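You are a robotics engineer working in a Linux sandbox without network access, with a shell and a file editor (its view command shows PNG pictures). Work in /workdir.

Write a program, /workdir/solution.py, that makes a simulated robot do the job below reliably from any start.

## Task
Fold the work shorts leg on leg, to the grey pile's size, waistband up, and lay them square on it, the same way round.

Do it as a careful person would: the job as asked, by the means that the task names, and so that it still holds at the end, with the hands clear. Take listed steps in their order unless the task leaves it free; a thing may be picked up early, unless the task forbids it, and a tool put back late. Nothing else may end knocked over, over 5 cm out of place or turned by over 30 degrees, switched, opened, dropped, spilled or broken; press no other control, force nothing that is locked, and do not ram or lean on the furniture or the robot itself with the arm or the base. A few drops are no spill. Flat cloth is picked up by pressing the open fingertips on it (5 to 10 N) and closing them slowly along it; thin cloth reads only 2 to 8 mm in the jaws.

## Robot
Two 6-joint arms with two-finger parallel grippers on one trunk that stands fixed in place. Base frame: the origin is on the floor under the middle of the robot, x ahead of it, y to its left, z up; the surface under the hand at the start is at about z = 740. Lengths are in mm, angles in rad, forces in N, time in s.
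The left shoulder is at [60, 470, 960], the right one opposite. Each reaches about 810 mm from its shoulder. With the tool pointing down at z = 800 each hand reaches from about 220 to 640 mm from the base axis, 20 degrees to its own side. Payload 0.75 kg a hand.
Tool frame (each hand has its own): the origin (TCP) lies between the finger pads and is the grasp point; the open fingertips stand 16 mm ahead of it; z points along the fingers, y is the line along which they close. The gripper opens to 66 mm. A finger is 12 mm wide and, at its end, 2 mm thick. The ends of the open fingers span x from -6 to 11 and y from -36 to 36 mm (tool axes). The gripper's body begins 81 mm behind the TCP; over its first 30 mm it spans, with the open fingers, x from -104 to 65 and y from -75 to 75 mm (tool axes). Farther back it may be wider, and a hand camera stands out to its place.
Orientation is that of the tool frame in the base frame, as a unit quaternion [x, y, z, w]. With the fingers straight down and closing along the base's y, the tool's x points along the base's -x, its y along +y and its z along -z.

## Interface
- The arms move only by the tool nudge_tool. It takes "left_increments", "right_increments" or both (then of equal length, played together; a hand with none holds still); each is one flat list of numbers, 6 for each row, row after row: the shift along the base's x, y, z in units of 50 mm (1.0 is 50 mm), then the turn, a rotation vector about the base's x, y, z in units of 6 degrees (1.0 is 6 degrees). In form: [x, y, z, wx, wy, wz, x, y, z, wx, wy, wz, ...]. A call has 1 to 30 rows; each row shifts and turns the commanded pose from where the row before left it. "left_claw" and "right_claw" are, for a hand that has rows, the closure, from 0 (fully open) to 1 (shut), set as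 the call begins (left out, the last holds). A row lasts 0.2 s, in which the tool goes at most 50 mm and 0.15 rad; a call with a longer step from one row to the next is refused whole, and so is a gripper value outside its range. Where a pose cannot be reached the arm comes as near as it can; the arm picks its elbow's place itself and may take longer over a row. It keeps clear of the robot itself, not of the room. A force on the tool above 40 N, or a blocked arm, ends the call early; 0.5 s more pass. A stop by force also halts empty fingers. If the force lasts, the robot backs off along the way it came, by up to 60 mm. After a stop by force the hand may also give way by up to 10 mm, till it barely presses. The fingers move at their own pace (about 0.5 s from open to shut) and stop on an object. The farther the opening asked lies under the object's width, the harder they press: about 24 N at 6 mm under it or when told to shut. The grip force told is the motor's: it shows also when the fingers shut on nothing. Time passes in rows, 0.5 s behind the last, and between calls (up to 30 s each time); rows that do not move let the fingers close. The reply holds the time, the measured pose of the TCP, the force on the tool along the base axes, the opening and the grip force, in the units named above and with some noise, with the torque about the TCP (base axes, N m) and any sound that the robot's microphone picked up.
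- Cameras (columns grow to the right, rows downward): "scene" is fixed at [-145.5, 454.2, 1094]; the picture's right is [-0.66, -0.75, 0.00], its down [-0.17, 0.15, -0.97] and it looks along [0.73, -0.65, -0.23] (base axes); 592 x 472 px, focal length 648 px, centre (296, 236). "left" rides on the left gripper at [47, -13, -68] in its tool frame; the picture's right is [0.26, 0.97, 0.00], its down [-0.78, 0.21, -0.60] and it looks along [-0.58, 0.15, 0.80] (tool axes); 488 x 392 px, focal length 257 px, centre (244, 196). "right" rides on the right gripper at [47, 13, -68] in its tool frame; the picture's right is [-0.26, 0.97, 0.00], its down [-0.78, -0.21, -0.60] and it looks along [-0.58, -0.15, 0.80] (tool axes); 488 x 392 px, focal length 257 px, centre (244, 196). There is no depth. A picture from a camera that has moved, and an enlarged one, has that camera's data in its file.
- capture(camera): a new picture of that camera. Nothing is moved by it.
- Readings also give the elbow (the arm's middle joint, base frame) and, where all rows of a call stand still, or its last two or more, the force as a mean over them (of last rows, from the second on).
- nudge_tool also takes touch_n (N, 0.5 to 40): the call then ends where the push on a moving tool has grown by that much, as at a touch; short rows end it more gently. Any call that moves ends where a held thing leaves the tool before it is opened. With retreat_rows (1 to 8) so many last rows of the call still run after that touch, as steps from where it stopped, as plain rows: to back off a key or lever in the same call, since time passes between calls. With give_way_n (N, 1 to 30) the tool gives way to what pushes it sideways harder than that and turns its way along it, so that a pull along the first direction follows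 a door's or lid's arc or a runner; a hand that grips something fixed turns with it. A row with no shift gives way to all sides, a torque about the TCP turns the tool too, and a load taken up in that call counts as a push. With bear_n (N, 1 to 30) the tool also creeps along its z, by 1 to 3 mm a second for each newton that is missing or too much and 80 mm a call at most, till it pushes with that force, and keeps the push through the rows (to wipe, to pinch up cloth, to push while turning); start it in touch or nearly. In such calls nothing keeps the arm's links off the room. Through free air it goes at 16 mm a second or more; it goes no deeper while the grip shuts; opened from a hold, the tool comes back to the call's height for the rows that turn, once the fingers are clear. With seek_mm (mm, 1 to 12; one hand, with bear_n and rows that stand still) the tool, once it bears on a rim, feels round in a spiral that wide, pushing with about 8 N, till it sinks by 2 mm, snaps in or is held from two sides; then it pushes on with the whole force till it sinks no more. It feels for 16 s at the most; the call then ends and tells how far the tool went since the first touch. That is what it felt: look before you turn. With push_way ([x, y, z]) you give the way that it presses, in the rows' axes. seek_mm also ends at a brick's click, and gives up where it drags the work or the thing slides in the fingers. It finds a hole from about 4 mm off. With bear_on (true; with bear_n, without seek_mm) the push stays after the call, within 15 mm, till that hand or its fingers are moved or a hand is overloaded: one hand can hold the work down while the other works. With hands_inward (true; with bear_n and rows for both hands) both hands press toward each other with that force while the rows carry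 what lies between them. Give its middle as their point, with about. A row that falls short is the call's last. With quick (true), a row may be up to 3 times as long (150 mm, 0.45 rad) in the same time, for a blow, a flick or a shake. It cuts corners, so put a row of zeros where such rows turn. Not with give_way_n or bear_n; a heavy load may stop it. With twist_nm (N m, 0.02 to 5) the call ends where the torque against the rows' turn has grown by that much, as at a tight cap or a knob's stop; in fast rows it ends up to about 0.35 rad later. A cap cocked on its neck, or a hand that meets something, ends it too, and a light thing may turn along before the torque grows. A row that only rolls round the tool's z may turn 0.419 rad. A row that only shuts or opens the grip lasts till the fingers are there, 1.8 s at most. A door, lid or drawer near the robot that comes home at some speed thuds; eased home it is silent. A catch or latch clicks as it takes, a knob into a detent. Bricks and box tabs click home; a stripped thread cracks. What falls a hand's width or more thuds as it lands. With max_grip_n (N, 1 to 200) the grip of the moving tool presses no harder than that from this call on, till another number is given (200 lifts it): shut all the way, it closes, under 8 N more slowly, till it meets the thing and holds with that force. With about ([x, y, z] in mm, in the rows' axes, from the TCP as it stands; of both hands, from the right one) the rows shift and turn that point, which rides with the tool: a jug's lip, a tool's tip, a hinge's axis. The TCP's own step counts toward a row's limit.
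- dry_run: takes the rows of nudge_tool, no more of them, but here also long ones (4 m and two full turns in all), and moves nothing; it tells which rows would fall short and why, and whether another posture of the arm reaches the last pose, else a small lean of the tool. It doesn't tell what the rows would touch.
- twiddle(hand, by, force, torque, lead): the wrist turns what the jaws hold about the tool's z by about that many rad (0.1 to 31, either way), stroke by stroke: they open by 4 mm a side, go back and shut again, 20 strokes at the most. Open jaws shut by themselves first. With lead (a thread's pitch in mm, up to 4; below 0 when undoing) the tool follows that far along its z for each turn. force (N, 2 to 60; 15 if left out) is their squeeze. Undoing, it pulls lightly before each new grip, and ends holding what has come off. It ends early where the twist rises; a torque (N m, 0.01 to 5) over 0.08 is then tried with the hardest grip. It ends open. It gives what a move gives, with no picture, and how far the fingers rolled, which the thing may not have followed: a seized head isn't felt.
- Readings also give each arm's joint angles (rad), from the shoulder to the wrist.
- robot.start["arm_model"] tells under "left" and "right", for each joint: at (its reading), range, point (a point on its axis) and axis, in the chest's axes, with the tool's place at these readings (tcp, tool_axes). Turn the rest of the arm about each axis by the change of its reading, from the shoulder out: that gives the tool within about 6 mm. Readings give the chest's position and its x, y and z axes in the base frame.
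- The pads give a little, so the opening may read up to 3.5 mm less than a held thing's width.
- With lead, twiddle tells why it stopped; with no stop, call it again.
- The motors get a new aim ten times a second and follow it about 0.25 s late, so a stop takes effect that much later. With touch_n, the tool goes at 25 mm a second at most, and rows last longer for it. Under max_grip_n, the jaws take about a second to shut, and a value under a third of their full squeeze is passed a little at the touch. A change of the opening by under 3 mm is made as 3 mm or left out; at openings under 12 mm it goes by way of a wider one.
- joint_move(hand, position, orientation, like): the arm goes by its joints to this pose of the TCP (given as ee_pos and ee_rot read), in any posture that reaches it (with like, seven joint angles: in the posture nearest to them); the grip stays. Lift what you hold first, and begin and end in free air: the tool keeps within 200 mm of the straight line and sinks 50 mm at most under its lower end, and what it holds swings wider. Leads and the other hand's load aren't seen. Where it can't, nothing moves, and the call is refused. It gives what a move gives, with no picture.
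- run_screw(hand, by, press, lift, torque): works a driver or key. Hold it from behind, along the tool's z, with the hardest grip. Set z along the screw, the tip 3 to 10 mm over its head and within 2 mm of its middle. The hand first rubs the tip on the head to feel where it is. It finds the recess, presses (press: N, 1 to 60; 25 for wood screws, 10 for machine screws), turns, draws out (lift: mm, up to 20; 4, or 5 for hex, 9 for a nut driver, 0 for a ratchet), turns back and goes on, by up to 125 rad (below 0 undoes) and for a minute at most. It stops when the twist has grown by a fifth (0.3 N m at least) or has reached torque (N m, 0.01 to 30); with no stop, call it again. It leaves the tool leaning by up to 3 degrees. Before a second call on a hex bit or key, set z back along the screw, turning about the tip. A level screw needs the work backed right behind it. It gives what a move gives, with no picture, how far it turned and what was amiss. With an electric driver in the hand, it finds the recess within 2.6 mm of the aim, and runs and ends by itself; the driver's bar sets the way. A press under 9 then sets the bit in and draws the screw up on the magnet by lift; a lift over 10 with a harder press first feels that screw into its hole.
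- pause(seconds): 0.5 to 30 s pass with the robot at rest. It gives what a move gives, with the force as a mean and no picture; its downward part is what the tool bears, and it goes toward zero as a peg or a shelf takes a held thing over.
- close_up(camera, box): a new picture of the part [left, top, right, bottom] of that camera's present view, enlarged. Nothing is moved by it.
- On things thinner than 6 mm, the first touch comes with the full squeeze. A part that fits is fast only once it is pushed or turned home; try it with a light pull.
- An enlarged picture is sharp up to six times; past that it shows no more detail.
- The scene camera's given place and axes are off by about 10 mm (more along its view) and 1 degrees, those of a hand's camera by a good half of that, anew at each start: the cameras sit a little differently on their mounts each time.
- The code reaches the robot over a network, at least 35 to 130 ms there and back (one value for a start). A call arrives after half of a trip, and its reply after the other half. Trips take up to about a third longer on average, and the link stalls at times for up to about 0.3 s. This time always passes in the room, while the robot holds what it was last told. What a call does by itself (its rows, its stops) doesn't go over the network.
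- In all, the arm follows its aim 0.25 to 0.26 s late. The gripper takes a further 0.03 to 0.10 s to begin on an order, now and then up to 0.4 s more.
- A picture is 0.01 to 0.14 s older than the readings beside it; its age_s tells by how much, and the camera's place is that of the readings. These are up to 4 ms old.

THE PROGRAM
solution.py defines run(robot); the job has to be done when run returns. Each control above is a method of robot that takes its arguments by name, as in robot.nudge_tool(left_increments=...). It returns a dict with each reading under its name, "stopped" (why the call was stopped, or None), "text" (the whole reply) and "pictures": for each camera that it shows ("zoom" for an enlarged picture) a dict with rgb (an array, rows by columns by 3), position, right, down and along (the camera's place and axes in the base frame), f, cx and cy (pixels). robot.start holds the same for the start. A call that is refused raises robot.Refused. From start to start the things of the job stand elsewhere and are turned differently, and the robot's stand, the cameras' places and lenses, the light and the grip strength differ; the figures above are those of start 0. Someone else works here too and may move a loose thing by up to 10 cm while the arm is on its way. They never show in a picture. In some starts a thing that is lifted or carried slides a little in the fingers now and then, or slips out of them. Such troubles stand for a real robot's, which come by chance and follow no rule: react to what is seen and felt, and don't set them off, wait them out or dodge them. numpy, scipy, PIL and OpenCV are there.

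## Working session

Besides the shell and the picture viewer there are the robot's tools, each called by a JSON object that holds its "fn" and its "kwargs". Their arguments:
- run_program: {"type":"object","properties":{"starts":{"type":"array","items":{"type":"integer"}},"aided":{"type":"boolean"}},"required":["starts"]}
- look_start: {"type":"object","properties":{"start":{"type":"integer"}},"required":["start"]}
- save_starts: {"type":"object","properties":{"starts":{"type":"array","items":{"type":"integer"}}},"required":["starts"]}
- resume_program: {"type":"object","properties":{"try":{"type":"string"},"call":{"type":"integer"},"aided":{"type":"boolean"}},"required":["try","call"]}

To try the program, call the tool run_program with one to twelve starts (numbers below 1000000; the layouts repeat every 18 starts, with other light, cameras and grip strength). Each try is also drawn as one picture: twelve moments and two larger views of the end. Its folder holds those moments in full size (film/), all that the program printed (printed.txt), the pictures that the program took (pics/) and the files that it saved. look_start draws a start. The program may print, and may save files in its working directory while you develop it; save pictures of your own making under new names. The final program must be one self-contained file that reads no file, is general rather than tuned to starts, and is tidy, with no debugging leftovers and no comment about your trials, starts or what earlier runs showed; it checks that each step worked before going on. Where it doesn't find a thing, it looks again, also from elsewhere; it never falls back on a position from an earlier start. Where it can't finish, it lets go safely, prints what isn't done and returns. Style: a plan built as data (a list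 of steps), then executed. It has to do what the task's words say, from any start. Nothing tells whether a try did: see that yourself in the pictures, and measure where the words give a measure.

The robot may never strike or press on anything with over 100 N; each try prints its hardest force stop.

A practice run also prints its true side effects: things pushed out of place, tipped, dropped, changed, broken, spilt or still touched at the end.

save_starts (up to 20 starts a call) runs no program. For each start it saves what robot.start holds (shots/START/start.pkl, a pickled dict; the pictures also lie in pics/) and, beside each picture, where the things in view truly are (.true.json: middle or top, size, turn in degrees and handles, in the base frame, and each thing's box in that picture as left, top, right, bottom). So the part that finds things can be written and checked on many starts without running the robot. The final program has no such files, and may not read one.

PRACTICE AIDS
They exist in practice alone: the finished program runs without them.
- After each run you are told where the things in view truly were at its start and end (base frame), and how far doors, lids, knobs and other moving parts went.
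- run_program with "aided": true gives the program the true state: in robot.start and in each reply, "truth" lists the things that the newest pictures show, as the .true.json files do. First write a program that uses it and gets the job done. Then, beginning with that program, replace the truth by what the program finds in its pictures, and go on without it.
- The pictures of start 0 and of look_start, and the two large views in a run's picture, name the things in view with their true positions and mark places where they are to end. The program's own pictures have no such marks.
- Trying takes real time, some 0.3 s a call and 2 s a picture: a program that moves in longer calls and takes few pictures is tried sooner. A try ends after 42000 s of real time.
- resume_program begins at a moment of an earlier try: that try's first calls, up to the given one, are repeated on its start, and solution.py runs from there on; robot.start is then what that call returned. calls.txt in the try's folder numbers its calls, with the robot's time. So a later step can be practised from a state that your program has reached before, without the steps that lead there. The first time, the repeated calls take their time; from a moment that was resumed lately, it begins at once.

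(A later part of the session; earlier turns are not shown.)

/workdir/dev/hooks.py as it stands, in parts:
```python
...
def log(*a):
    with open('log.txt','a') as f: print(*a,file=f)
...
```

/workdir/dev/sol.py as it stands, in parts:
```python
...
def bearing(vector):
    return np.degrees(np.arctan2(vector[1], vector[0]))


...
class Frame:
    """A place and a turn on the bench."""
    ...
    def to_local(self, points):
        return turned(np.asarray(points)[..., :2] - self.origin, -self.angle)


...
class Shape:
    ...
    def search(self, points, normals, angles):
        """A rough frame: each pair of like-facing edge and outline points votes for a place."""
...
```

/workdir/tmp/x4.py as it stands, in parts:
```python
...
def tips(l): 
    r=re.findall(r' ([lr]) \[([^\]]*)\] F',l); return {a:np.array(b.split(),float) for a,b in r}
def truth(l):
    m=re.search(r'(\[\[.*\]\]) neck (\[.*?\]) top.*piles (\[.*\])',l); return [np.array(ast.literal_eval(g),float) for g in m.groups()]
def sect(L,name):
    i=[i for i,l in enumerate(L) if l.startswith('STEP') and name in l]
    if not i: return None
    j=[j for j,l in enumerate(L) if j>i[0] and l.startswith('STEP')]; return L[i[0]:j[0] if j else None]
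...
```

```bash
cd /workdir
sed -n '/STEP 7/,$p' runs/047_start131/log.txt | grep -vE "^#|fit|settled" | cut -c1-200; python3 tmp/pu.py return_pile runs/047_start132 runs/047_start134 runs/046_start114 runs/047_start142| cut -c1-220; grep -h -E "PLACE|HALVED" runs/047_*/log.txt | cut -c1-120 | paste - - - | cut -c1-250 | awk '{print $2, $(NF-12), $(NF-11), $(NF-10)}' | head -0; for d in runs/046_* runs/047_*; do echo $d $(grep PLACE $d/log.txt | head -1) $(grep HALVED $d/log.txt | tail -1 | cut -c1-28) $(grep GRIPS $d/log.txt | sed 's/np.float64//g; s/\(\.[0-9]\)[0-9]*/\1/g'); done
```

```text
STEP 7 make_room after call 85
   PLACE (295,-109,29.0) 597
   SIGHT make_room True 257 1.0 0.96
   lowered True
   LOCATED green (299,-117,29.3) guess (295,-109,29.0)
   TRUTH  [[469, -384, 765], [460, -390, 742], [802, -56, 742], [806, -55, 759]] neck [705.0, 112.0, 748.0] top 770.0 open 0.48 piles [(403.0, 530.0, 3.0), (396.0, 535.0, 1.0)]
   HALVED (299,-117,29.3) [[17, -316], [6, -317], [468, -193], [472, -194]] neck [466.   1.] top 770.0
STEP 8 fetch_pile after call 101
   LOCATED grey (402,537,1.5) guess (402,534,1.9)
   TRUTH  [[469, -384, 765], [460, -390, 742], [802, -56, 742], [806, -55, 759]] neck [705.0, 112.0, 748.0] top 770.0 open 0.48 piles [(403.0, 530.0, 3.0), (396.0, 535.0, 1.0)]
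   SIGHT fetch_pile True 52 1.0 0.98
   lowered True
   PUSH (402,537,0.5) (403,344,0.1) [0. 0. 1. 1. 1.]
   LOCATED grey (408,344,2.3) guess (403,344,0.1)
   TRUTH  [[469, -384, 765], [460, -390, 742], [802, -56, 742], [806, -55, 759]] neck [705.0, 112.0, 748.0] top 770.0 open 0.48 piles [(413.0, 335.0, 3.0), (408.0, 342.0, 2.0)]
   SIGHT fetch_pile True 139 1.0 1.0
   lowered True
   PUSH (408,344,1.3) (405,157,-3.0) [10. 10.  9.  8.  8.  7.  7.  6.  5.]
   LOCATED grey (406,156,-3.0) guess (405,157,-3.0)
   TRUTH  [[469, -384, 765], [460, -390, 742], [802, -56, 742], [806, -55, 759]] neck [705.0, 112.0, 748.0] top 770.0 open 0.48 piles [(407.0, 151.0, -2.0), (404.0, 158.0, -2.0)]
STEP 9 pinch_fold_line after call 126
   LOCATED green (300,-117,29.3) guess (299,-117,29.3)
   TRUTH  [[469, -384, 765], [460, -390, 742], [802, -56, 742], [806, -55, 759]] neck [705.0, 112.0, 748.0] top 770.0 open 0.48 piles [(407.0, 151.0, -2.0), (404.0, 158.0, -2.0)]
   EDGE (0, 1, (-150, -20), 480.0) 474.757343028078
   EDGE (1, 1, (np.float64(212.75734302807803), np.float64(302.757343028078)), 0) -8.443431308918495
   EDGE (1, -1, (np.float64(192.75734302807803), np.float64(257.757343028078)), -283) None
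FAIL the fold line is out of reach
   TRUTH END [[469, -384, 765], [460, -390, 742], [802, -56, 742], [806, -55, 759]] neck [705.0, 112.0, 748.0] top 770.0 open 0.48 piles [(407.0, 151.0, -2.0), (404.0, 158.0, -2.0)]
   INPILE END corners [[72, -539], [406, -192], [299, -29], [-66, -309]] own [[81, -533], [72, -539], [402, -193], [406, -192]] neck [299, -29] top 770.0
HOME (402,537,1.5) (406,156,-3.0)
047_start132 true [388. 125.   6.] -> [370. 372.  19.] plan [388.  134.   -3.4] [364. 375.  10.] | heading 4.2 plan 5.7  hd-meanang -8.3 | endang-frame 9.0  startang-frame 9.4 tip [ -19.3 -161.3] off 39.0 -1.0
047_start132 true [370. 372.  19.] -> [366. 503.  12.] plan [365.  379.    8.7] [350.  498.    4.7] | heading 1.7 plan 7.2  hd-meanang -13.8 | endang-frame 7.3  startang-frame 10.3 tip [ -50.8 -155.2] off -6.0 -17.0
047_start132 true [366. 503.  12.] -> [379. 609.   5.] plan [357.  510.    0.9] [356.  617.   -1.5] | heading -7.0 plan 0.5  hd-meanang -15.5 | endang-frame 6.5  startang-frame 11.1 tip [ -52.3 -153. ] off 7.0 -22.0
047_start134 true [386. 135.   6.] -> [380. 331.  24.] plan [389.  139.   -4.8] [374.  313.   10.2] | heading 1.8 plan 4.9  hd-meanang -13.2 | endang-frame 13.8  startang-frame 10.8 tip [ -50.6 -185.7] off 55.0 3.0
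047_start134 true [380. 331.  24.] -> [369. 488.   8.] plan [382.  328.   14.1] [362.  487.    0.7] | heading 4.0 plan 7.2  hd-meanang -12.0 | endang-frame 7.3  startang-frame 9.9 tip [ -61.2 -158.2] off -33.0 -25.0
046_start114 true [384. 139.   7.] -> [374. 380.  12.] plan [383.  149.    1.5] [363.  383.    6.7] | heading 2.4 plan 4.9  hd-meanang -7.1 | endang-frame 5.3  startang-frame 5.5 tip [ -23.9 -158.3] off 14.0 1.0
046_start114 true [374. 380.  12.] -> [374. 493.   8.] plan [360.  389.    6.5] [348.  503.    4.7] | heading 0.0 plan 6.0  hd-meanang -10.0 | endang-frame 3.3  startang-frame 5.5 tip [ -43.  -148.4] off -5.0 -6.0
046_start114 true [374. 493.   8.] -> [382. 610.   7.] plan [362.  505.    2.3] [357.  617.    2.6] | heading -3.9 plan 2.6  hd-meanang -11.4 | endang-frame 4.4  startang-frame 5.7 tip [ -39.2 -146.8] off -2.0 4.0
047_start142 true [411. 159.  -2.] -> [441. 320.  14.] plan [411.  162.  -13.8] [428.  305.   -1.1] | heading -10.6 plan -6.8  hd-meanang -16.6 | endang-frame 15.1  startang-frame 11.8 tip [ -30.  -169.9] off 36.0 24.0
047_start142 true [441. 320.  14.] -> [447. 461.  12.] plan [440.  322.   -0.8] [440. 451.   1.] | heading -2.4 plan 0.0  hd-meanang -15.4 | endang-frame 11.0  startang-frame 14.8 tip [ -37.1 -164.4] off 5.0 5.0
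hd-plan, hd-meanang, endang-frame, startang-frame, est err xy, tip
[  -4.2  -12.3    8.3    9.5   -3.7    6.   -40.7 -160.1] [ 1.9  3.   3.7  2.9  5.7  4.3 12.8 10.8]
runs/046_start109 PLACE (272,-127,29.0) 568 HALVED (282,-120,26.7) [[ GRIPS {'left': -36.0, 'right': (-227.4)} {'right': (-10.0), 'left': (0.0)}
runs/046_start110 PLACE (267,-110,29.0) 571 HALVED (267,-111,28.4) [[ GRIPS {'left': -36.0, 'right': (-217.8)} {'right': (-10.0), 'left': (0.0)}
runs/046_start111 PLACE (276,-134,29.0) 570 HALVED (281,-142,28.6) [[ GRIPS {'left': -36.0, 'right': (-224.6)} {'right': (-12.0), 'left': (0.0)}
runs/046_start112 PLACE (283,-75,29.0) 602 HALVED (287,-71,27.2) [[0 GRIPS {'left': -36.0, 'right': (-232.5)} {'right': (-20.0), 'left': (0.0)}
runs/046_start114 PLACE (294,-124,29.0) 590 HALVED (300,-120,27.6) [[ GRIPS {'left': -36.0, 'right': (-226.5)} {'right': (-22.0), 'left': (0.0)}
runs/046_start116 PLACE (276,-134,29.0) 570 HALVED (283,-132,27.8) [[ GRIPS {'left': -36.0, 'right': (-228.2)} {'right': (-14.0), 'left': (0.0)}
runs/046_start118 PLACE (276,-134,29.0) 570 HALVED (283,-128,25.9) [[ GRIPS {'left': -36.0, 'right': (-218.4)} {'right': (-8.0), 'left': (0.0)}
runs/046_start120 PLACE (276,-134,29.0) 570 HALVED (278,-138,29.6) [[ GRIPS {'left': -36.0, 'right': (-219.3)} {'right': (-16.0), 'left': (0.0)}
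runs/046_start121 PLACE (276,-134,29.0) 570 HALVED (285,-132,27.9) [[ GRIPS {'left': -36.0, 'right': (-216.5)} {'right': (-16.0), 'left': (2.0)}
runs/046_start122 PLACE (271,-123,29.0) 569 HALVED (278,-127,27.6) [[ GRIPS {'left': -36.0, 'right': (-233.3)} {'right': (-10.0), 'left': (0.0)}
runs/046_start123 PLACE (267,-110,29.0) 571 HALVED (268,-106,28.1) [[ GRIPS {'left': -36.0, 'right': (-231.1)} {'right': (-12.0), 'left': (0.0)}
runs/046_start125 PLACE (289,-103,29.0) 595 HALVED (292,-116,29.9) [[ GRIPS {'left': -36.0, 'right': (-219.9)} {'right': (-24.0), 'left': (0.0)}
runs/047_start126 PLACE (271,-123,29.0) 569 HALVED (276,-121,27.5) [[ GRIPS {'left': -36.0, 'right': (-231.2)} {'right': (-12.0), 'left': (0.0)}
runs/047_start127 PLACE (272,-127,29.0) 568 HALVED (277,-125,27.8) [[ GRIPS {'left': -36.0, 'right': (-234.8)} {'right': (-16.0), 'left': (0.0)}
runs/047_start130 PLACE (277,-71,29.0) 598 HALVED (287,-79,28.2) [[4 GRIPS {'left': -36.0, 'right': (-231.2)} {'right': (-20.0), 'left': (0.0)}
runs/047_start131 PLACE (295,-109,29.0) 597 HALVED (299,-117,29.3) [[
runs/047_start132 PLACE (290,-126,29.0) 586 HALVED (297,-119,27.6) [[ GRIPS {'left': -36.0, 'right': (-231.5)} {'right': (-22.0), 'left': (0.0)}
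runs/047_start133 PLACE (267,-110,29.0) 571 HALVED (272,-110,28.2) [[ GRIPS {'left': -36.0, 'right': (-231.9)} {'right': (-14.0), 'left': (0.0)}
runs/047_start134 PLACE (276,-134,29.0) 570 HALVED (280,-128,26.9) [[ GRIPS {'left': -36.0, 'right': (-227.4)} {'right': (-12.0), 'left': (2.0)}
runs/047_start135 PLACE (276,-128,29.0) 572 HALVED (276,-129,26.5) [[ GRIPS {'left': -36.0, 'right': (-221.8)} {'right': (-14.0), 'left': (0.0)}
runs/047_start137 PLACE (276,-134,29.0) 570 HALVED (283,-133,27.8) [[ GRIPS {'left': -36.0, 'right': (-224.7)} {'right': (-14.0), 'left': (0.0)}
runs/047_start138 PLACE (276,-134,29.0) 570 HALVED (278,-138,28.9) [[ GRIPS {'left': -36.0, 'right': (-234.7)} {'right': (-16.0), 'left': (0.0)}
runs/047_start139 PLACE (276,-134,29.0) 570 HALVED (278,-155,32.3) [[
runs/047_start142 PLACE (268,-115,29.0) 571 HALVED (273,-140,32.2) [[ GRIPS {'left': -36.0, 'right': (-209.2)} {'right': (-20.0), 'left': (0.0)}
```

```bash
cd /workdir; python3 tmp/pu.py return_pile runs/047_start12[67] runs/047_start13[03578] runs/046_* | cut -c1-200 | sed 's/  */ /g'; cat tmp/pu.py; grep -h HOME runs/04[67]*/log.txt | tr '\n' ' '
```

```text
047_start126 true [402. 152. -5.] -> [429. 332. 15.] plan [406. 161. -15.1] [419. 327. 3.2] | heading -8.5 plan -4.5 hd-meanang -13.5 | endang-frame 11.8 startang-frame 10.1 tip [ -10.2 -162
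047_start126 true [429. 332. 15.] -> [424. 498. 12.] plan [433. 340. 5.6] [421. 495. 3.5] | heading 1.7 plan 4.4 hd-meanang -11.8 | endang-frame 8.5 startang-frame 9.4 tip [ -34.8 -157. ] 
047_start127 true [402. 148. 0.] -> [406. 310. 16.] plan [401. 151. -10.6] [407. 313. 4.] | heading -1.4 plan -2.1 hd-meanang -9.4 | endang-frame 12.0 startang-frame 10.6 tip [ -11. -165.4] 
047_start127 true [406. 310. 16.] -> [393. 482. 18.] plan [406. 312. 5.9] [388. 475. 5.8] | heading 4.3 plan 6.3 hd-meanang -12.7 | endang-frame 12.2 startang-frame 10.1 tip [ -44.7 -158.7
047_start130 true [414. 178. -15.] -> [478. 354. -1.] plan [419. 178. -25.2] [473. 350. -11.6] | heading -20.0 plan -17.4 hd-meanang -12.0 | endang-frame 10.6 startang-frame 10.2 tip [ -10.8 -1
047_start130 true [478. 354. -1.] -> [502. 548. 9.] plan [485. 352. -9.9] [505. 530. -2.7] | heading -7.1 plan -6.4 hd-meanang -11.1 | endang-frame 11.7 startang-frame 8.9 tip [ -22.1 -172.
047_start133 true [397. 165. -5.] -> [424. 311. 9.] plan [403. 165. -15.5] [425. 298. -3.3] | heading -10.5 plan -9.4 hd-meanang -12.5 | endang-frame 12.3 startang-frame 10.5 tip [ -9.2 -17
047_start133 true [424. 311. 9.] -> [424. 427. 14.] plan [425. 310. 1.1] [419. 433. 4.6] | heading 0.0 plan 2.8 hd-meanang -11.5 | endang-frame 9.4 startang-frame 7.9 tip [ -29.7 -159.6] 
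047_start135 true [402. 141. 3.] -> [398. 300. 19.] plan [402. 146. -8.4] [401. 297. 6.4] | heading 1.4 plan 0.4 hd-meanang -9.6 | endang-frame 12.6 startang-frame 11.4 tip [ 3.8 -161.5]
047_start135 true [398. 300. 19.] -> [393. 452. 17.] plan [398. 301. 3.7] [385. 449. 6.7] | heading 1.9 plan 5.0 hd-meanang -16.1 | endang-frame 10.3 startang-frame 15.3 tip [ -35.2 -159. 
047_start137 true [386. 132. 6.] -> [379. 313. 16.] plan [389. 135. -4.8] [379. 319. 7.5] | heading 2.2 plan 3.1 hd-meanang -8.8 | endang-frame 8.5 startang-frame 10.8 tip [ -8.5 -162.8] 
047_start137 true [379. 313. 16.] -> [366. 494. 11.] plan [383. 313. 5.8] [364. 503. 3.2] | heading 4.1 plan 5.7 hd-meanang -9.4 | endang-frame 7.8 startang-frame 10.2 tip [ -32.9 -155.6] 
047_start138 true [396. 136. 8.] -> [397. 303. 23.] plan [396. 137. -3.9] [389. 286. 6.5] | heading -0.3 plan 2.7 hd-meanang -15.8 | endang-frame 16.5 startang-frame 11.9 tip [ -51.7 -175.
047_start138 true [397. 303. 23.] -> [384. 441. 11.] plan [395. 294. 12.2] [375. 436. 1.4] | heading 5.4 plan 8.0 hd-meanang -11.6 | endang-frame 9.6 startang-frame 10.8 tip [ -64. -154.3]
046_start109 true [404. 147. 4.] -> [414. 324. 13.] plan [401. 151. -3.6] [401. 313. 3.2] | heading -3.2 plan 0.0 hd-meanang -11.7 | endang-frame 9.8 startang-frame 7.6 tip [ -34.8 -167.1]
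046_start109 true [414. 324. 13.] -> [397. 481. 22.] plan [410. 327. 3.9] [385. 475. 13.6] | heading 6.2 plan 9.6 hd-meanang -11.3 | endang-frame 8.4 startang-frame 9.1 tip [ -14.2 -159.3] 
046_start110 true [407. 175. -4.] -> [444. 334. 6.] plan [408. 174. -11.2] [428. 321. -4.5] | heading -13.1 plan -7.7 hd-meanang -14.1 | endang-frame 10.5 startang-frame 7.2 tip [ -31.5 -165
046_start110 true [444. 334. 6.] -> [442. 478. 15.] plan [442. 329. -0.2] [432. 470. 7.] | heading 0.8 plan 4.1 hd-meanang -9.7 | endang-frame 8.0 startang-frame 6.2 tip [ -21.6 -166.8] off 
046_start111 true [383. 143. 8.] -> [379. 339. 9.] plan [384. 142. 1.9] [373. 340. 3.5] | heading 1.2 plan 3.2 hd-meanang -7.3 | endang-frame 5.5 startang-frame 6.1 tip [ -24.5 -160.9] o
046_start111 true [379. 339. 9.] -> [377. 537. 10.] plan [377. 338. 2.6] [362. 538. 4.6] | heading 0.6 plan 4.3 hd-meanang -8.9 | endang-frame 5.4 startang-frame 6.4 tip [ -32. -158.5] o
046_start112 true [421. 182. -14.] -> [490. 368. -2.] plan [426. 185. -21.] [474. 355. -11.2] | heading -20.4 plan -15.8 hd-meanang -12.4 | endang-frame 9.2 startang-frame 7.0 tip [ -34.5 -179. ]
046_start112 true [490. 368. -2.] -> [502. 535. 14.] plan [494. 365. -9.] [500. 530. 5.3] | heading -4.1 plan -2.1 hd-meanang -10.1 | endang-frame 8.7 startang-frame 7.0 tip [ -6.5 -163.3] o
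046_start114 true [384. 139. 7.] -> [374. 380. 12.] plan [383. 149. 1.5] [363. 383. 6.7] | heading 2.4 plan 4.9 hd-meanang -7.1 | endang-frame 5.3 startang-frame 5.5 tip [ -23.9 -158.3] o
046_start114 true [374. 380. 12.] -> [374. 493. 8.] plan [360. 389. 6.5] [348. 503. 4.7] | heading 0.0 plan 6.0 hd-meanang -10.0 | endang-frame 3.3 startang-frame 5.5 tip [ -43. -148.4] 
046_start114 true [374. 493. 8.] -> [382. 610. 7.] plan [362. 505. 2.3] [357. 617. 2.6] | heading -3.9 plan 2.6 hd-meanang -11.4 | endang-frame 4.4 startang-frame 5.7 tip [ -39.2 -146.8]
046_start116 true [384. 138. 9.] -> [379. 319. 13.] plan [388. 139. 2.8] [374. 313. 5.6] | heading 1.6 plan 4.6 hd-meanang -9.4 | endang-frame 7.4 startang-frame 6.2 tip [ -21.8 -163.4] o
046_start116 true [379. 319. 13.] -> [370. 490. 8.] plan [375. 313. 8.3] [358. 486. 2.4] | heading 3.0 plan 5.6 hd-meanang -7.5 | endang-frame 5.6 startang-frame 4.7 tip [ -43.4 -158.9] o
046_start118 true [386. 134. 8.] -> [391. 319. 9.] plan [382. 137. 2.1] [373. 316. 3.4] | heading -1.5 plan 2.9 hd-meanang -10.0 | endang-frame 5.6 startang-frame 5.9 tip [ -33.1 -155.6]
046_start118 true [391. 319. 9.] -> [384. 489. 12.] plan [384. 318. 4.2] [362. 496. 7.1] | heading 2.4 plan 7.0 hd-meanang -8.1 | endang-frame 4.9 startang-frame 4.8 tip [ -34.7 -154.3] o
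046_start120 true [392. 139. 8.] -> [389. 303. 13.] plan [391. 141. 1.4] [383. 289. 4.5] | heading 1.0 plan 3.1 hd-meanang -9.5 | endang-frame 8.5 startang-frame 6.6 tip [ -10.9 -158.2] o
046_start120 true [389. 303. 13.] -> [381. 444. 14.] plan [393. 316. 6.9] [378. 437. 7.4] | heading 3.2 plan 7.1 hd-meanang -10.3 | endang-frame 6.6 startang-frame 6.1 tip [ -24.5 -159.7] 
046_start121 true [379. 138. 8.] -> [370. 314. 12.] plan [386. 136. 1.2] [375. 311. 4.9] | heading 2.9 plan 3.6 hd-meanang -7.1 | endang-frame 7.1 startang-frame 6.8 tip [ -7.3 -162. ] o
046_start121 true [370. 314. 12.] -> [363. 487. 11.] plan [378. 311. 5.5] [362. 486. 4.7] | heading 2.3 plan 5.2 hd-meanang -9.2 | endang-frame 6.3 startang-frame 6.5 tip [ -22.3 -158.6] o
046_start122 true [399. 160. 2.] -> [413. 313. 11.] plan [403. 161. -5.7] [407. 296. 1.6] | heading -5.2 plan -1.7 hd-meanang -11.7 | endang-frame 9.4 startang-frame 7.7 tip [ -17.4 -171.2
046_start122 true [413. 313. 11.] -> [412. 440. 12.] plan [407. 315. 5.9] [395. 431. 4.9] | heading 0.5 plan 5.9 hd-meanang -11.0 | endang-frame 7.1 startang-frame 5.1 tip [ -45.2 -163.8] 
046_start123 true [416. 174. -6.] -> [455. 355. 11.] plan [413. 180. -12.7] [427. 342. 1.2] | heading -12.2 plan -4.9 hd-meanang -14.7 | endang-frame 9.8 startang-frame 6.7 tip [ -31.1 -160.
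046_start123 true [455. 355. 11.] -> [438. 500. 25.] plan [449. 358. 6.4] [418. 506. 17.] | heading 6.7 plan 11.8 hd-meanang -11.3 | endang-frame 8.0 startang-frame 4.6 tip [ -20.5 -153.6] of
046_start125 true [403. 170. -1.] -> [420. 358. 8.] plan [408. 171. -8.8] [420. 352. -1.] | heading -5.2 plan -3.8 hd-meanang -8.7 | endang-frame 9.0 startang-frame 7.8 tip [ -10.7 -161.2] of
046_start125 true [420. 358. 8.] -> [430. 525. 2.] plan [425. 359. 2.4] [428. 534. -4.3] | heading -3.4 plan -1.0 hd-meanang -8.4 | endang-frame 6.3 startang-frame 5.6 tip [ -37.7 -155.9]
hd-plan, hd-meanang, endang-frame, startang-frame, est err xy, tip
[ -3. -10.7 8.6 7.9 0.3 1.8 -26.3 -161.4] [ 1.8 2.2 2.7 2.4 5. 4.6 14.3 7. ]
import sys,re,ast,numpy as np
np.set_printoptions(precision=1,suppress=True,linewidth=220)
step=sys.argv[1]; rows=[]
for d in sys.argv[2:]:
    L=open(d+'/log.txt').read().split('\n'); cur=None; pile=None; pend=None; tips=[]; est=None
    for l in L:
        if l.startswith('STEP'): cur=l.split()[2]
        if 'TRUTH' in l and 'piles [(' in l:
            p=np.array(ast.literal_eval(l.split('piles ')[1])[0])
            if pend is not None and abs(p[1]-pend[0][1])>10:
                a,f0,f1,off,t=pend; hd=np.degrees(np.arctan2(-(p[0]-a[0]),p[1]-a[1])); hd=(hd+90)%180-90
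                ph=np.degrees(np.arctan2(-(f1[0]-f0[0]),f1[1]-f0[1])); ph=(ph+90)%180-90
                c,s=np.cos(np.radians(p[2])),np.sin(np.radians(p[2])); r=t[:2]-p[:2]; loc=np.array([c*r[0]+s*r[1],-s*r[0]+c*r[1]])
                print(d[5:],'true',a,'->',p,'plan',f0,f1,'| heading %.1f plan %.1f  hd-meanang %.1f | endang-frame %.1f  startang-frame %.1f'%(hd,ph,hd-(a[2]+p[2])/2,p[2]-f1[2],a[2]-f0[2]),'tip',loc,'off',off[0],off[-1])
                rows.append([hd-ph,hd-(a[2]+p[2])/2,p[2]-f1[2],a[2]-f0[2],*(f0[:2]-a[:2]),*loc])
            pend=None; pile=p
        if 'bear_n=2' in l: tip=np.array(re.search(r' l \[([^\]]*)\]',l).group(1).split(),float)
        if 'PUSH' in l and cur==step:
            f=[np.array(x.split(','),float) for x in re.findall(r'\(([^)]*)\)',l)]; off=np.array(re.search(r'\[(.*)\]',l).group(1).split(),float); pend=(pile,f[0],f[1],off,tip)
R=np.array(rows); print('hd-plan, hd-meanang, endang-frame, startang-frame, est err xy, tip'); print(R.mean(0),R.std(0))
HOME (391,479,1.6) (395,483,19.6) HOME (438,474,-1.0) (435,472,16.6) HOME (355,542,-5.4) (375,536,10.1) HOME (506,534,-0.7) (487,534,4.8) HOME (323,621,2.6) (372,618,10.2) HOME (340,490,2.4) (368,489,9.4) HOME (366,500,-4.9) (381,491,10.5) HOME (376,441,-4.6) (376,444,17.6) HOME (346,490,0.7) (374,484,11.4) HOME (401,435,2.9) (412,445,10.0) HOME (420,510,5.0) (431,508,26.0) HOME (434,538,-0.3) (445,531,-1.6) HOME (408,499,-2.5) (424,507,12.7) HOME (391,479,1.8) (391,486,18.1) HOME (508,534,-0.7) (515,550,8.6) HOME (402,537,1.5) (406,156,-3.0) HOME (327,621,2.5) (381,629,1.2) HOME (422,437,4.6) (436,432,14.3) HOME (341,491,2.7) (365,487,7.7) HOME (384,453,0.7) (396,455,11.6) HOME (363,507,-0.8) (367,495,10.5) HOME (378,440,-4.6) (383,439,11.4) HOME (345,492,0.6) (396,135,4.7) HOME (423,455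,1.0) (445,473,8.0) 
```

```bash
cd /workdir; cat tmp/x4.py; python3 tmp/x4.py runs/046_* runs/047_start1{26,27,30,32,33,34,35,37,38} 2>&1 | sed 's/  */ /g' | cut -c1-220; cat tmp/fin.py
```

```text
"""x4.py RUNDIR...: second fold statistics"""
import sys,re,ast; sys.path.insert(0,'/workdir/tmp')
from pv import *
np.set_printoptions(precision=0,suppress=True,linewidth=250)
def tips(l): 
    r=re.findall(r' ([lr]) \[([^\]]*)\] F',l); return {a:np.array(b.split(),float) for a,b in r}
def truth(l):
    m=re.search(r'(\[\[.*\]\]) neck (\[.*?\]) top.*piles (\[.*\])',l); return [np.array(ast.literal_eval(g),float) for g in m.groups()]
def sect(L,name):
    i=[i for i,l in enumerate(L) if l.startswith('STEP') and name in l]
    if not i: return None
    j=[j for j,l in enumerate(L) if j>i[0] and l.startswith('STEP')]; return L[i[0]:j[0] if j else None]
rows=[]
print('run           | flat(rel. left grip,ridge): neck hem | hang neck hem | final neck hem | pile fr: Ltip Rtip neck waistout hemT hemU | ridge ang, pile est err | w | ext x- x+ y- y+')
for d in sys.argv[1:]:
    d=d.replace('runs/',''); L=open('runs/'+d+'/log.txt').read().split('\n')
    S=sect(L,'pinch_fold_line'); S2=sect(L,'lay_on_pile')
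    if not S2 or not any('TRUTH END' in l for l in S2): continue
    oc,nk,pl=truth([l for l in S if 'TRUTH' in l][-1]); w={a:np.array(b.split(),float) for a,b in re.findall(r' ([lr]) want \[([^\]]*)\]',[l for l in S if 'settled' in l][-1])}
    def rel(t,oc,nk):
        F=Frame(*t['l'][:2],bearing(t['l']-t['r'])-90); return F.to_local(nk),F.to_local(oc[0]),F
    n0,h0,_=rel(w,oc,nk); span0=np.linalg.norm(w['l']-w['r'])
    k=[i for i,l in enumerate(S2) if 'TRUTH the shorts' in l][0]; oc,nk,pl=truth(S2[k]); n1,h1,_=rel(tips([l for l in S2[:k] if l.startswith('#')][-1]),oc,nk)
    line=[l for l in S2 if 'claw=0.7' in l][0]; t=tips(line); E=[l for l in S2 if 'TRUTH END' in l][0]; oc,nk,pl=truth(E); P=Frame(*pl[0]); n2,h2,F=rel(t,oc,nk)
    cs=np.array(ast.literal_eval(re.search(r'corners (\[\[.*?\]\])',[l for l in S2 if 'INPILE END' in l][0]).group(1)))
    allp=np.r_[cs,P.to_local(oc)]
    ws=re.findall(r'w=([\d.]+)',S2[k-1] if S2[k-1].startswith('#') else '')
    print('%-13s|'%d,n0,h0,'| %4.0f %4.0f | %4.0f %4.0f |'%(n1[1]-n0[1],h1[1]-h0[1],n2[1]-n0[1],h2[1]-h0[1]),P.to_local(t['l']),P.to_local(t['r']),P.to_local(nk),P.to_local(oc[2:]).mean(0),P.to_local(oc[0]),'| %.1f'%(F.angle-P.angle),'%.0f'%span0,ws,'|',allp[:,0].min().round(),allp[:,0].max().round(),allp[:,1].min().round(),allp[:,1].max().round())
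    rows.append([*n0,*h0,n1[1]-n0[1],h1[1]-h0[1],n2[1]-n0[1],h2[1]-h0[1],*P.to_local(t['l']),*P.to_local(nk),*P.to_local(oc[2:]).mean(0),*P.to_local(oc[0]),F.angle-P.angle])
R=np.array(rows); np.set_printoptions(precision=1); print('n0x n0y h0x h0y | hang n h | fin n h | Lx Ly | neck xy | waist xy | hem xy | ang'); print(R.mean(0)); print(R.std(0))
run | flat(rel. left grip,ridge): neck hem | hang neck hem | final neck hem | pile fr: Ltip Rtip neck waistout hemT hemU | ridge ang, pile est err | w | ext x- x+ y- y+
046_start109 | [251. 27.] [-195. -259.] | -1 7 | -5 -29 | [-95. 122.] [-99. -72.] [130. 139.] [124. -45.] [ 52. -169.] | -1.4 191 ['6.9', '6.6'] | -137.0 129.0 -169.0 145.0
046_start110 | [254. 46.] [-208. -258.] | 11 4 | 10 -20 | [-93. 114.] [-96. -70.] [114. 166.] [126. -23.] [ 56. -166.] | -0.9 182 ['7.0', '6.9'] | -127.0 126.0 -166.0 166.0
046_start111 | [259. 39.] [-213. -257.] | 5 1 | 9 -20 | [-91. 110.] [-93. -82.] [126. 155.] [131. -36.] [ 43. -170.] | -0.7 189 ['7.6', '6.8'] | -130.0 134.0 -170.0 155.0
046_start112 | [249. 33.] [-225. -257.] | 1 2 | -23 -26 | [-90. 119.] [-88. -76.] [132. 132.] [119. -39.] [ 67. -162.] | 0.6 197 ['6.3', '7.3'] | -133.0 130.0 -162.0 157.0
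046_start114 | [242. 34.] [-232. -248.] | 0 11 | -27 -48 | [-96. 130.] [-85. -80.] [127. 149.] [120. -41.] [ 24. -160.] | 2.9 191 ['6.3', '6.3'] | -128.0 127.0 -160.0 151.0
046_start116 | [249. 42.] [-219. -242.] | -6 -9 | -14 -47 | [-89. 117.] [-94. -82.] [128. 140.] [124. -42.] [ 46. -175.] | -1.4 192 ['5.9', '6.5'] | -140.0 130.0 -175.0 151.0
046_start118 | [256. 40.] [-215. -248.] | 13 13 | 8 -13 | [-94. 112.] [-94. -65.] [120. 161.] [121. -30.] [ 64. -148.] | 0.1 182 ['6.5', '5.7'] | -140.0 124.0 -148.0 161.0
046_start120 | [252. 36.] [-205. -263.] | 23 12 | 1 -16 | [-95. 116.] [-96. -71.] [112. 152.] [120. -30.] [ 51. -164.] | -0.3 183 ['6.8', '6.8'] | -143.0 123.0 -164.0 156.0
046_start121 | [245. 53.] [-213. -246.] | 1 6 | -26 -50 | [-87. 121.] [-80. -81.] [118. 155.] [126. -37.] [ 23. -172.] | 2.0 181 ['6.1', '5.8'] | -136.0 126.0 -172.0 155.0
046_start122 | [257. 50.] [-210. -248.] | 13 5 | -17 -20 | [-88. 114.] [-93. -82.] [128. 142.] [115. -47.] [ 57. -157.] | -1.5 197 ['6.1', '5.7'] | -115.0 131.0 -157.0 165.0
046_start123 | [254. 33.] [-221. -259.] | 2 6 | -2 -16 | [-99. 124.] [-99. -82.] [119. 154.] [114. -39.] [ 65. -152.] | -0.2 195 ['6.8', '6.8'] | -142.0 119.0 -152.0 154.0
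046_start125 | [254. 44.] [-223. -236.] | 19 25 | -11 -33 | [-89. 130.] [-82. -79.] [124. 170.] [132. -21.] [ 78. -134.] | 1.9 184 ['6.1', '5.8'] | -132.0 135.0 -152.0 170.0
047_start126 | [252. 29.] [-226. -247.] | 10 -7 | -5 -33 | [-94. 125.] [-92. -75.] [133. 151.] [129. -38.] [ 52. -153.] | 0.5 195 ['7.0', '5.8'] | -122.0 133.0 -153.0 162.0
047_start127 | [251. 26.] [-220. -252.] | 12 -4 | -15 -48 | [-98. 122.] [-94. -80.] [123. 137.] [112. -48.] [ 37. -176.] | 1.2 199 ['6.0', '8.3'] | -133.0 124.0 -176.0 151.0
047_start130 | [257. 41.] [-214. -249.] | 13 -3 | -11 -38 | [-93. 119.] [-95. -79.] [137. 148.] [127. -44.] [ 21. -169.] | -0.4 195 ['6.8', '7.4'] | -137.0 137.0 -169.0 156.0
047_start132 | [250. 31.] [-229. -243.] | 8 6 | -16 -64 | [-96. 141.] [-86. -87.] [122. 166.] [129. -27.] [ 38. -161.] | 2.6 196 ['6.4', '6.7'] | -129.0 132.0 -161.0 166.0
047_start133 | [250. 43.] [-215. -248.] | 12 9 | -7 -29 | [-90. 119.] [-90. -81.] [121. 154.] [120. -38.] [ 35. -159.] | -0.1 196 ['7.4', '5.8'] | -135.0 121.0 -159.0 154.0
047_start134 | [252. 32.] [-226. -250.] | 8 4 | -10 -19 | [-93. 124.] [-91. -76.] [129. 148.] [132. -26.] [ 65. -144.] | 0.6 192 ['6.2', '6.8'] | -138.0 139.0 -144.0 158.0
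047_start135 | [252. 34.] [-220. -242.] | 8 1 | -10 -38 | [-93. 131.] [-102. -60.] [124. 146.] [111. -38.] [ 18. -154.] | -2.5 186 ['6.4', '7.0'] | -142.0 124.0 -154.0 173.0
047_start137 | [255. 32.] [-220. -252.] | 22 21 | -8 -21 | [-92. 120.] [-93. -73.] [130. 143.] [122. -35.] [ 52. -153.] | -0.3 189 ['6.8', '6.5'] | -139.0 130.0 -153.0 159.0
047_start138 | [259. 30.] [-211. -258.] | 22 2 | 1 -36 | [-93. 129.] [-92. -91.] [114. 161.] [123. -21.] [ 29. -165.] | 0.2 199 ['7.0', '8.0'] | -137.0 129.0 -165.0 171.0
n0x n0y h0x h0y | hang n h | fin n h | Lx Ly | neck xy | waist xy | hem xy | ang
[ 252.3 36.9 -217.2 -250.6 9.3 5.3 -8.4 -31.6 -92.7 121.9 124.3 150.9 122.7 -35.5 46.3 -160.1 0.1]
[ 4.2 7.2 8.5 6.7 7.9 8.1 10.3 13.5 3.1 7.2 6.6 10. 6.2 8. 16.7 10.4 1.4]
"""fin.py RUNDIR...: last view of every stack + final numbers"""
import sys,re,ast; sys.path.insert(0,'/workdir/tmp')
from pv import *
ims=[]
for d in sys.argv[1:]:
    L=open(d+'/log.txt').read(); R=[c for c in caps(d) if c['cam']=='left' and c['step'] in('inspect_stack','return_pile') and pileframe(c)]
    if not R: print(d,'incomplete',re.findall('FAIL.*',L)); continue
    c=R[-1]; P=pileframe(c); t=T(c,'work shorts')[0]; p=P.to_local(np.array(t['corners']+t['own_corners']+[t['neck']])); lo,hi=p.min(0),p.max(0)
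    h=np.array(ast.literal_eval(re.search(r'piles (\[\(.*\])',L).group(1))); e=np.array(ast.literal_eval(re.findall(r'piles (\[\(.*\])',L)[-1]))
    bad=[n for n,ok in (('x-',-154<=lo[0]<=-114),('x+',114<=hi[0]<=154),('y-',-173.5<=lo[1]<=-133.5),('y+',133.5<=hi[1]<=173.5),('len',abs(hi[0]-lo[0]-278)<=25),('wid',abs(hi[1]-lo[1]-317)<=25)) if not ok]
    print(d[5:],'x %.0f %.0f y %.0f %.0f size %.0f %.0f top %.0f'%(lo[0],hi[0],lo[1],hi[1],*(hi-lo),t['top_z']),'pile moved',(e-h[:len(e)]).tolist() if len(h)>=len(e) else (e[0]-h[0]).tolist(),'rear %.0f'%rearmost(P),bad,re.findall('FAIL.*',L),open(d+'/printed.txt').read().strip()[:80])
    ims.append(top(c,P,788,(-185,185,-200,200),1.0))
save(ims,4)
```

```bash
cd /workdir; sed -n '/STEP 10/,/STEP 11/p' runs/047_start132/log.txt | cut -c1-200; for d in runs/046_* runs/047_*; do echo $d $(sed -n '/STEP 10/,/STEP 11/p' $d/log.txt | grep settled | tail -1 | sed 's/want \[[^]]*\]//g' | tr -s ' ') $(sed -n '/STEP 8/,/STEP 9/p' $d/log.txt | grep -A1 LOCATED | tail -2 | sed 's/guess.*//; s/TRUTH.*piles//' | cut -c1-32); done
```

```text
STEP 10 lay_on_pile after call 156
#157 t=252 n  l [ 521.3  -86.  1037.1] F=[ 2. -2. -4.] w=6.4 g=24.2 r [ 626.1 -235.1 1043.8] F=[ 0.  1. -3.] w=6.7 g=21.3 
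#158 t=252 n left_claw=1,max_grip_n=18 l [ 521.1  -86.  1037.9] F=[ 2. -2. -4.] w=6.4 g=24.1 r [ 625.7 -235.4 1044.8] F=[-1.  1. -2.] w=6.7 g=22.0 
#159 t=253 n left_claw=1,max_grip_n=200 l [ 521.1  -86.  1038.5] F=[ 3. -2. -4.] w=6.4 g=24.1 r [ 625.7 -235.4 1045.4] F=[-1.  2. -4.] w=6.7 g=22.3 
#160 t=257 n  l [ 530.7  220.7 1052.8] F=[ 5. -6. -0.] w=6.4 g=23.5 r [ 544.2   37.1 1044.4] F=[-5. -3. -3.] w=6.7 g=22.1 
#161 t=258 n  l [ 529.6  224.1 1032.1] F=[ 8. -8.  2.] w=6.4 g=24.0 r [ 547.2   39.5 1035.9] F=[0. 4. 0.] w=6.7 g=22.2 
#162 t=259 n  r [ 549.6   37.  1029.3] F=[0. 5. 1.] w=6.7 g=22.4 
#163 t=260 n  l [ 528.6  222.2 1032.6] F=[ 2. -6. -2.] w=6.4 g=24.0 r [ 550.9   36.2 1028.6] F=[-5.  0. -2.] w=6.7 g=22.3 
#164 t=261 n  l [ 529.2  222.  1032.9] F=[  5. -10.   0.] w=6.4 g=24.0 r [ 551.7   34.6 1028.7] F=[-5.  0. -2.] w=6.7 g=22.6 
   settled l want [ 531.8  226.6 1031. ] err [-2.6 -4.6  1.9] [-0.  -0.3 -0.4] r want [ 554.1   32.3 1031. ] err [-2.4  2.3 -2.3] [-0.1  0.1  0.3]
#165 t=263 n  l [ 529.3  222.  1033. ] F=[ 5. -8.  1.] w=6.4 g=23.6 r [ 551.9   34.5 1028.6] F=[-5.  2. -2.] w=6.7 g=22.5 
   TRUTH the shorts [[498, -21, 829], [544, -13, 814], [539, 92, 797], [590, 75, 807]] neck [576.0, 267.0, 810.0] top 1059.0 open 0.09 piles [(387.0, 125.0, 6.0), (384.0, 132.0, 6.0)]
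   INPILE the shorts corners [[95, -157], [174, -137], [203, 121], [115, 107]] own [[95, -157], [142, -154], [148, -49], [197, -71]] neck [203, 121] top 1059.0
#168 t=269 n  l [310.  239.1 834.7] F=[  4. -18.  -1.] w=6.4 g=24.0 r [325.5  41.3 827.7] F=[ 1. 21.  0.] w=6.7 g=21.5 
#169 t=271 n  l [286.7 237.8 794.1] F=[  5. -16.   4.] w=6.7 g=24.2 r [306.7  41.1 801.6] F=[-2. 14.  3.] w=6.7 g=22.2 
#170 t=272 n  l [281.4 237.2 789.9] F=[  5. -13.   5.] w=7.0 g=25.1 r [303.   40.7 791.4] F=[-2. 11.  7.] w=6.7 g=22.2 
   settled l want [280.1 235.9 790. ] err [ 1.4  1.3 -0.1] [ 0.3 -0.2  0. ] r want [302.4  41.6 790. ] err [ 0.6 -0.9  1.4] [ 0.1 -0.3  0.3]
#171 t=278 n left_claw=0.7 l [277.4 254.7 782.3] F=[ 1. -1.  1.] w=20.2 g=0.8 r [311.3  29.4 784. ] F=[-2.  5.  9.] w=19.8 g=0.5 
#172 t=281 n  l [247.4 258.1 904.5] F=[ 0.  0. -3.] w=19.8 g=0.1 r [294.4   9.5 887. ] F=[-0.  0. -2.] w=19.8 g=0.0 
#173 t=282 n left_claw=0 l [246.9 258.2 905.3] F=[-1.  0. -1.] w=65.9 g=0.1 r [294.6   9.2 887.9] F=[ 0.  0. -2.] w=65.9 g=0.1 
#174 t=284 j  r [ 331.8 -400.   995.1] F=[3. 1. 1.] w=65.9 g=0.2 
   TRUTH END [[443, -31, 772], [496, 4, 776], [517, 111, 773], [522, 112, 798]] neck [492.0, 303.0, 784.0] top 811.0 open 0.3 piles [(388.0, 125.0, 6.0), (384.0, 132.0, 6.0)]
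   INPILE END corners [[-129, -130], [95, -132], [122, 166], [-127, 148]] own [[38, -161], [95, -132], [127, -27], [132, -27]] neck [122, 166] top 811.0
STEP 11 inspect_stack after call 175
runs/046_start109 settled l err [ 0.4 1.1 -0.3] [ 0.2 -0.2 -0. ] r err [ 1.5 -1.3 0.8] [ 0.1 -0.4 -0. ] LOCATED grey (401,151,2.4) [(404.0, 146.0, 4.0), (398.0
runs/046_start110 settled l err [-1.4 1.2 -1.1] [ 0.2 0.1 -0.2] r err [-0.6 2.1 2.3] [ 0.4 -0.4 0.3] LOCATED grey (408,174,-5.2) [(407.0, 175.0, -4.0), (402.
runs/046_start111 settled l err [2.7 0.2 3.1] [ 0.1 -0.5 0.2] r err [2.3 0.3 5.8] [ 0.7 -0.6 -0.2] LOCATED grey (384,142,7.9) [(383.0, 143.0, 8.0), (382.0
runs/046_start112 settled l err [ 0.3 0.8 -0.9] [-0.2 -0.7 -0. ] r err [2.9 1. 1.6] [ 0.2 -0.3 0.1] LOCATED grey (426,185,-15.0) [(422.0, 182.0, -14.0), (417
runs/046_start114 settled l err [ 2.2 -0.2 0.3] [ 0. -0.2 -0. ] r err [ 1.1 -0.4 3.7] [ 0.2 -0.5 0.2] LOCATED grey (383,149,7.5) [(385.0, 139.0, 7.0), (387.0
runs/046_start116 settled l err [2.5 1.7 2.1] [-0.2 -0.5 0.3] r err [-2.6 1. 0.2] [0.2 0.1 0.3] LOCATED grey (388,139,8.8) [(385.0, 137.0, 9.0), (383.0
runs/046_start118 settled l err [ 2.6 -0.3 0.5] [-0.2 -0.3 -0.1] r err [3.1 1. 4.4] [ 0.5 -0.7 -0.5] LOCATED grey (382,137,8.1) [(386.0, 134.0, 8.0), (386.0
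runs/046_start120 settled l err [ 1.1 1.1 -0.1] [-0. -0.2 0.1] r err [2.8 0.7 2.9] [ 0.4 -0.3 -0.2] LOCATED grey (391,141,7.4) [(392.0, 139.0, 8.0), (388.0
runs/046_start121 settled l err [ 2.8 -0.4 0.8] [-0.4 -0.3 -0. ] r err [ 1.9 -1.6 1.3] [ 0.1 -0.2 -0.3] LOCATED grey (386,136,7.2) [(379.0, 138.0, 8.0), (377.0
runs/046_start122 settled l err [0. 0.1 1.7] [-0.1 -0.3 0.1] r err [ 1.2 -0.7 2.5] [ 0.3 -0. -0.1] LOCATED grey (403,161,0.3) [(399.0, 159.0, 2.0), (393.0
runs/046_start123 settled l err [0.4 1.4 0.2] [ 0.2 -0.3 0.2] r err [2.6 0.2 2.8] [ 0.3 -0.5 -0.2] LOCATED grey (413,180,-6.7) [(417.0, 174.0, -6.0), (414.
runs/046_start125 settled l err [ 2.3 -3. 2.8] [-0.7 -0.9 -0.1] r err [0.9 0.6 3.9] [ 0.4 -0.6 0.4] LOCATED grey (408,171,-2.8) [(403.0, 170.0, -1.0), (397.
runs/047_start126 settled l err [-0.8 0.2 -0.1] [ 0.2 -0.2 -0.1] r err [-0.9 0.1 0.6] [ 0.3 -0.4 0.4] LOCATED grey (406,161,-5.1) [(402.0, 152.0, -5.0), (399.
runs/047_start127 settled l err [3.2 1.9 0.8] [ 0. -1. 0.3] r err [ 3.9 -0.9 2.9] [ 0. -0.7 -0.1] LOCATED grey (401,151,-0.6) [(402.0, 148.0, 0.0), (398.0
runs/047_start130 settled l err [0.8 0.4 0.9] [-0. -0.6 0.4] r err [-2.8 1.1 -1.8] [-0.2 -0.2 0.4] LOCATED grey (419,178,-15.2) [(414.0, 178.0, -15.0), (410
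runs/047_start131 LOCATED grey (406,156,-3.0) [(407.0, 151.0, -2.0), (404.
runs/047_start132 settled l err [ 1.4 1.3 -0.1] [ 0.3 -0.2 0. ] r err [ 0.6 -0.9 1.4] [ 0.1 -0.3 0.3] LOCATED grey (388,134,6.6) [(387.0, 125.0, 6.0), (384.0
runs/047_start133 settled l err [1. 0.9 0.3] [-0.3 -0.4 -0.1] r err [ 2.2 -1.3 1. ] [-0.1 -0.5 0. ] LOCATED grey (403,165,-5.5) [(397.0, 165.0, -5.0), (393.
runs/047_start134 settled l err [ 1.6 -0.5 2.2] [-0.5 -0.3 -0.2] r err [ 0.6 -1.2 1.2] [ 0.1 -0.5 0.1] LOCATED grey (389,139,5.2) [(386.0, 135.0, 6.0), (381.0
runs/047_start135 settled l err [ 2. -1.2 1.6] [-0.1 -0.6 -0.5] r err [0.9 0.6 4.7] [ 0.3 -0.7 -0.1] LOCATED grey (402,146,1.6) [(402.0, 141.0, 3.0), (397.0
runs/047_start137 settled l err [-0.1 -0.3 1.5] [-0.4 -0.2 -0.2] r err [ 1.8 -1.7 3.3] [ 0.2 -0.6 -0.1] LOCATED grey (389,135,5.2) [(386.0, 132.0, 6.0), (381.0
runs/047_start138 settled l err [0.8 1.2 0.6] [-0.1 -0.3 0.2] r err [ 1.4 -0.5 2.6] [ 0.2 -0.2 -0.1] LOCATED grey (396,137,6.1) [(396.0, 136.0, 8.0), (391.0
runs/047_start139 LOCATED grey (396,135,4.7) [(392.0, 135.0, 6.0), (387.0
runs/047_start142 settled l err [-0.8 -0.1 -0.5] [-0. -0.3 -0.3] r err [0.2 1. 3.2] [ 0.2 -0.4 0.2] LOCATED grey (411,162,-3.8) [(411.0, 159.0, -2.0), (407.
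```

```bash
cd /workdir; cat > tmp/x5.py <<'E'
"""x5.py RUNDIR...: what predicts the final y of neck and hem"""
import sys,re,ast; sys.path.insert(0,'/workdir/tmp')
src=open('/workdir/tmp/x4.py').read().split('rows=[]')[0]; exec(src)
rows=[]
for d in sys.argv[1:]:
    d=d.replace('runs/',''); L=open('runs/'+d+'/log.txt').read().split('\n')
    S=sect(L,'pinch_fold_line'); S2=sect(L,'lay_on_pile')
    if not S2 or not any('TRUTH END' in l for l in S2): continue
    oc,nk,pl=truth([l for l in S if 'TRUTH' in l][-1]); w={a:np.array(b.split(),float) for a,b in re.findall(r' ([lr]) want \[([^\]]*)\]',[l for l in S if 'settled' in l][-1])}
    def rel(t,oc,nk):
        F=Frame(*t['l'][:2],bearing(t['l']-t['r'])-90); return F.to_local(nk),F.to_local(oc[0]),F
    n0,h0,_=rel(w,oc,nk)
    k=[i for i,l in enumerate(S2) if 'TRUTH the shorts' in l][0]; oc,nk,pl=truth(S2[k]); th=tips([l for l in S2[:k] if l.startswith('#')][-1]); n1,h1,_=rel(th,oc,nk)
    j=[i for i,l in enumerate(S2) if 'claw=0.7' in l][0]; t={}
    for l in S2[:j]:
        if l.startswith('#'): t.update(tips(l))
    fy=re.findall(r'F=\[([^\]]*)\]',[l for l in S2[:j] if l.startswith('#') and ' l [' in l and ' r [' in l][-1]); ten=(float(fy[1].split()[1])-float(fy[0].split()[1]))/2
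    E=[l for l in S2 if 'TRUTH END' in l][0]; oc,nk2,pl=truth(E); P=Frame(*pl[0])
    cs=np.array(ast.literal_eval(re.search(r'corners (\[\[.*?\]\])',[l for l in S2 if 'INPILE END' in l][0]).group(1)))
    fc=cs[cs[:,0]<-60]; fy=fc[:,1].max()
    hp=P.to_local(th['l'])[1]; HP=P.to_local(nk)[1]
    rows.append([P.to_local(nk2)[1],P.to_local(oc[0])[1],fy,n0[1],h0[1],n1[1],h1[1],P.to_local(t['l'])[1],hp,HP,th['l'][2]-th['r'][2],ten,P.angle,P.to_local(oc[0])[0]])
    print(d,np.round(rows[-1]))
R=np.array(rows); names='neck hem foldc n0 h0 n1 h1 Ly hangLy hangNeckY dz tension Pang hemx'.split(); np.set_printoptions(precision=1); print(names); print(R.mean(0)); print(R.std(0)); np.set_printoptions(precision=2); print(np.corrcoef(R.T)[:3])
E
python3 tmp/x5.py runs/046_* runs/047_start1{26,27,30,32,33,34,35,37,38} | sed 's/  */ /g'
```

```text
046_start109 [ 139. -169. 145. 27. -259. 26. -252. 118. 72. 97. 3. 0. 4. 52.]
046_start110 [ 166. -166. 155. 46. -258. 56. -254. 113. 68. 124. 2. 0. -4. 56.]
046_start111 [ 155. -170. 140. 39. -257. 44. -256. 110. 72. 117. -0. 6. 8. 43.]
046_start112 [ 132. -162. 157. 33. -257. 34. -255. 118. 76. 110. -3. 2. -14. 67.]
046_start114 [ 149. -160. 151. 34. -248. 34. -237. 120. 84. 119. -0. 8. 7. 24.]
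046_start116 [ 140. -175. 151. 42. -242. 36. -251. 112. 73. 109. 0. 4. 9. 46.]
046_start118 [ 161. -148. 153. 40. -248. 53. -235. 113. 77. 130. 3. 4. 8. 64.]
046_start120 [ 152. -164. 144. 36. -263. 59. -252. 115. 73. 132. 2. 2. 8. 51.]
046_start121 [ 155. -172. 145. 53. -246. 54. -240. 108. 65. 118. 2. 8. 8. 23.]
046_start122 [ 142. -157. 165. 50. -248. 63. -242. 115. 68. 130. 4. 2. 2. 57.]
046_start123 [ 154. -152. 149. 33. -259. 35. -253. 119. 76. 110. -0. 1. -6. 65.]
046_start125 [ 170. -134. 144. 44. -236. 62. -211. 112. 67. 127. 5. 12. -1. 78.]
047_start126 [ 151. -153. 162. 29. -247. 39. -254. 123. 85. 124. -3. 1. -5. 52.]
047_start127 [ 137. -176. 151. 26. -252. 39. -256. 120. 76. 114. 6. 0. 0. 37.]
047_start130 [ 148. -169. 156. 41. -249. 54. -253. 116. 75. 130. 5. 0. -15. 21.]
047_start132 [ 166. -161. 148. 31. -243. 39. -238. 123. 82. 122. 4. 12. 6. 38.]
047_start133 [ 154. -159. 153. 43. -248. 55. -239. 116. 74. 129. 3. 2. -5. 35.]
047_start134 [ 148. -144. 157. 32. -250. 41. -246. 118. 77. 117. 0. 2. 6. 65.]
047_start135 [ 146. -154. 173. 34. -242. 41. -242. 120. 75. 116. 2. 7. 3. 18.]
047_start137 [ 143. -153. 159. 32. -252. 54. -231. 117. 75. 129. 6. 2. 6. 52.]
047_start138 [ 161. -165. 158. 30. -258. 51. -256. 119. 70. 120. 4. 6. 8. 29.]
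['neck', 'hem', 'foldc', 'n0', 'h0', 'n1', 'h1', 'Ly', 'hangLy', 'hangNeckY', 'dz', 'tension', 'Pang', 'hemx']
[ 150.9 -160.1 153.1 36.9 -250.6 46.2 -245.3 116.5 74.3 120.1 2. 3.9 1.6 46.3]
[10. 10.4 7.7 7.2 6.7 10.5 10.9 3.9 5.1 8.9 2.5 3.6 7.1 16.7]
[[ 1. 0.38 -0.3 0.29 0.18 0.46 0.41 -0.22 -0.19 0.44 0.2 0.5 0.18 0.09]
 [ 0.38 1. 0.22 -0.02 0.36 0.25 0.67 0.14 0.12 0.34 -0. 0.25 -0.06 0.57]
 [-0.3 0.22 1. -0.1 0.23 0.05 -0.06 0.43 0.19 0.17 -0.05 -0.2 -0.24 -0.17]]
```

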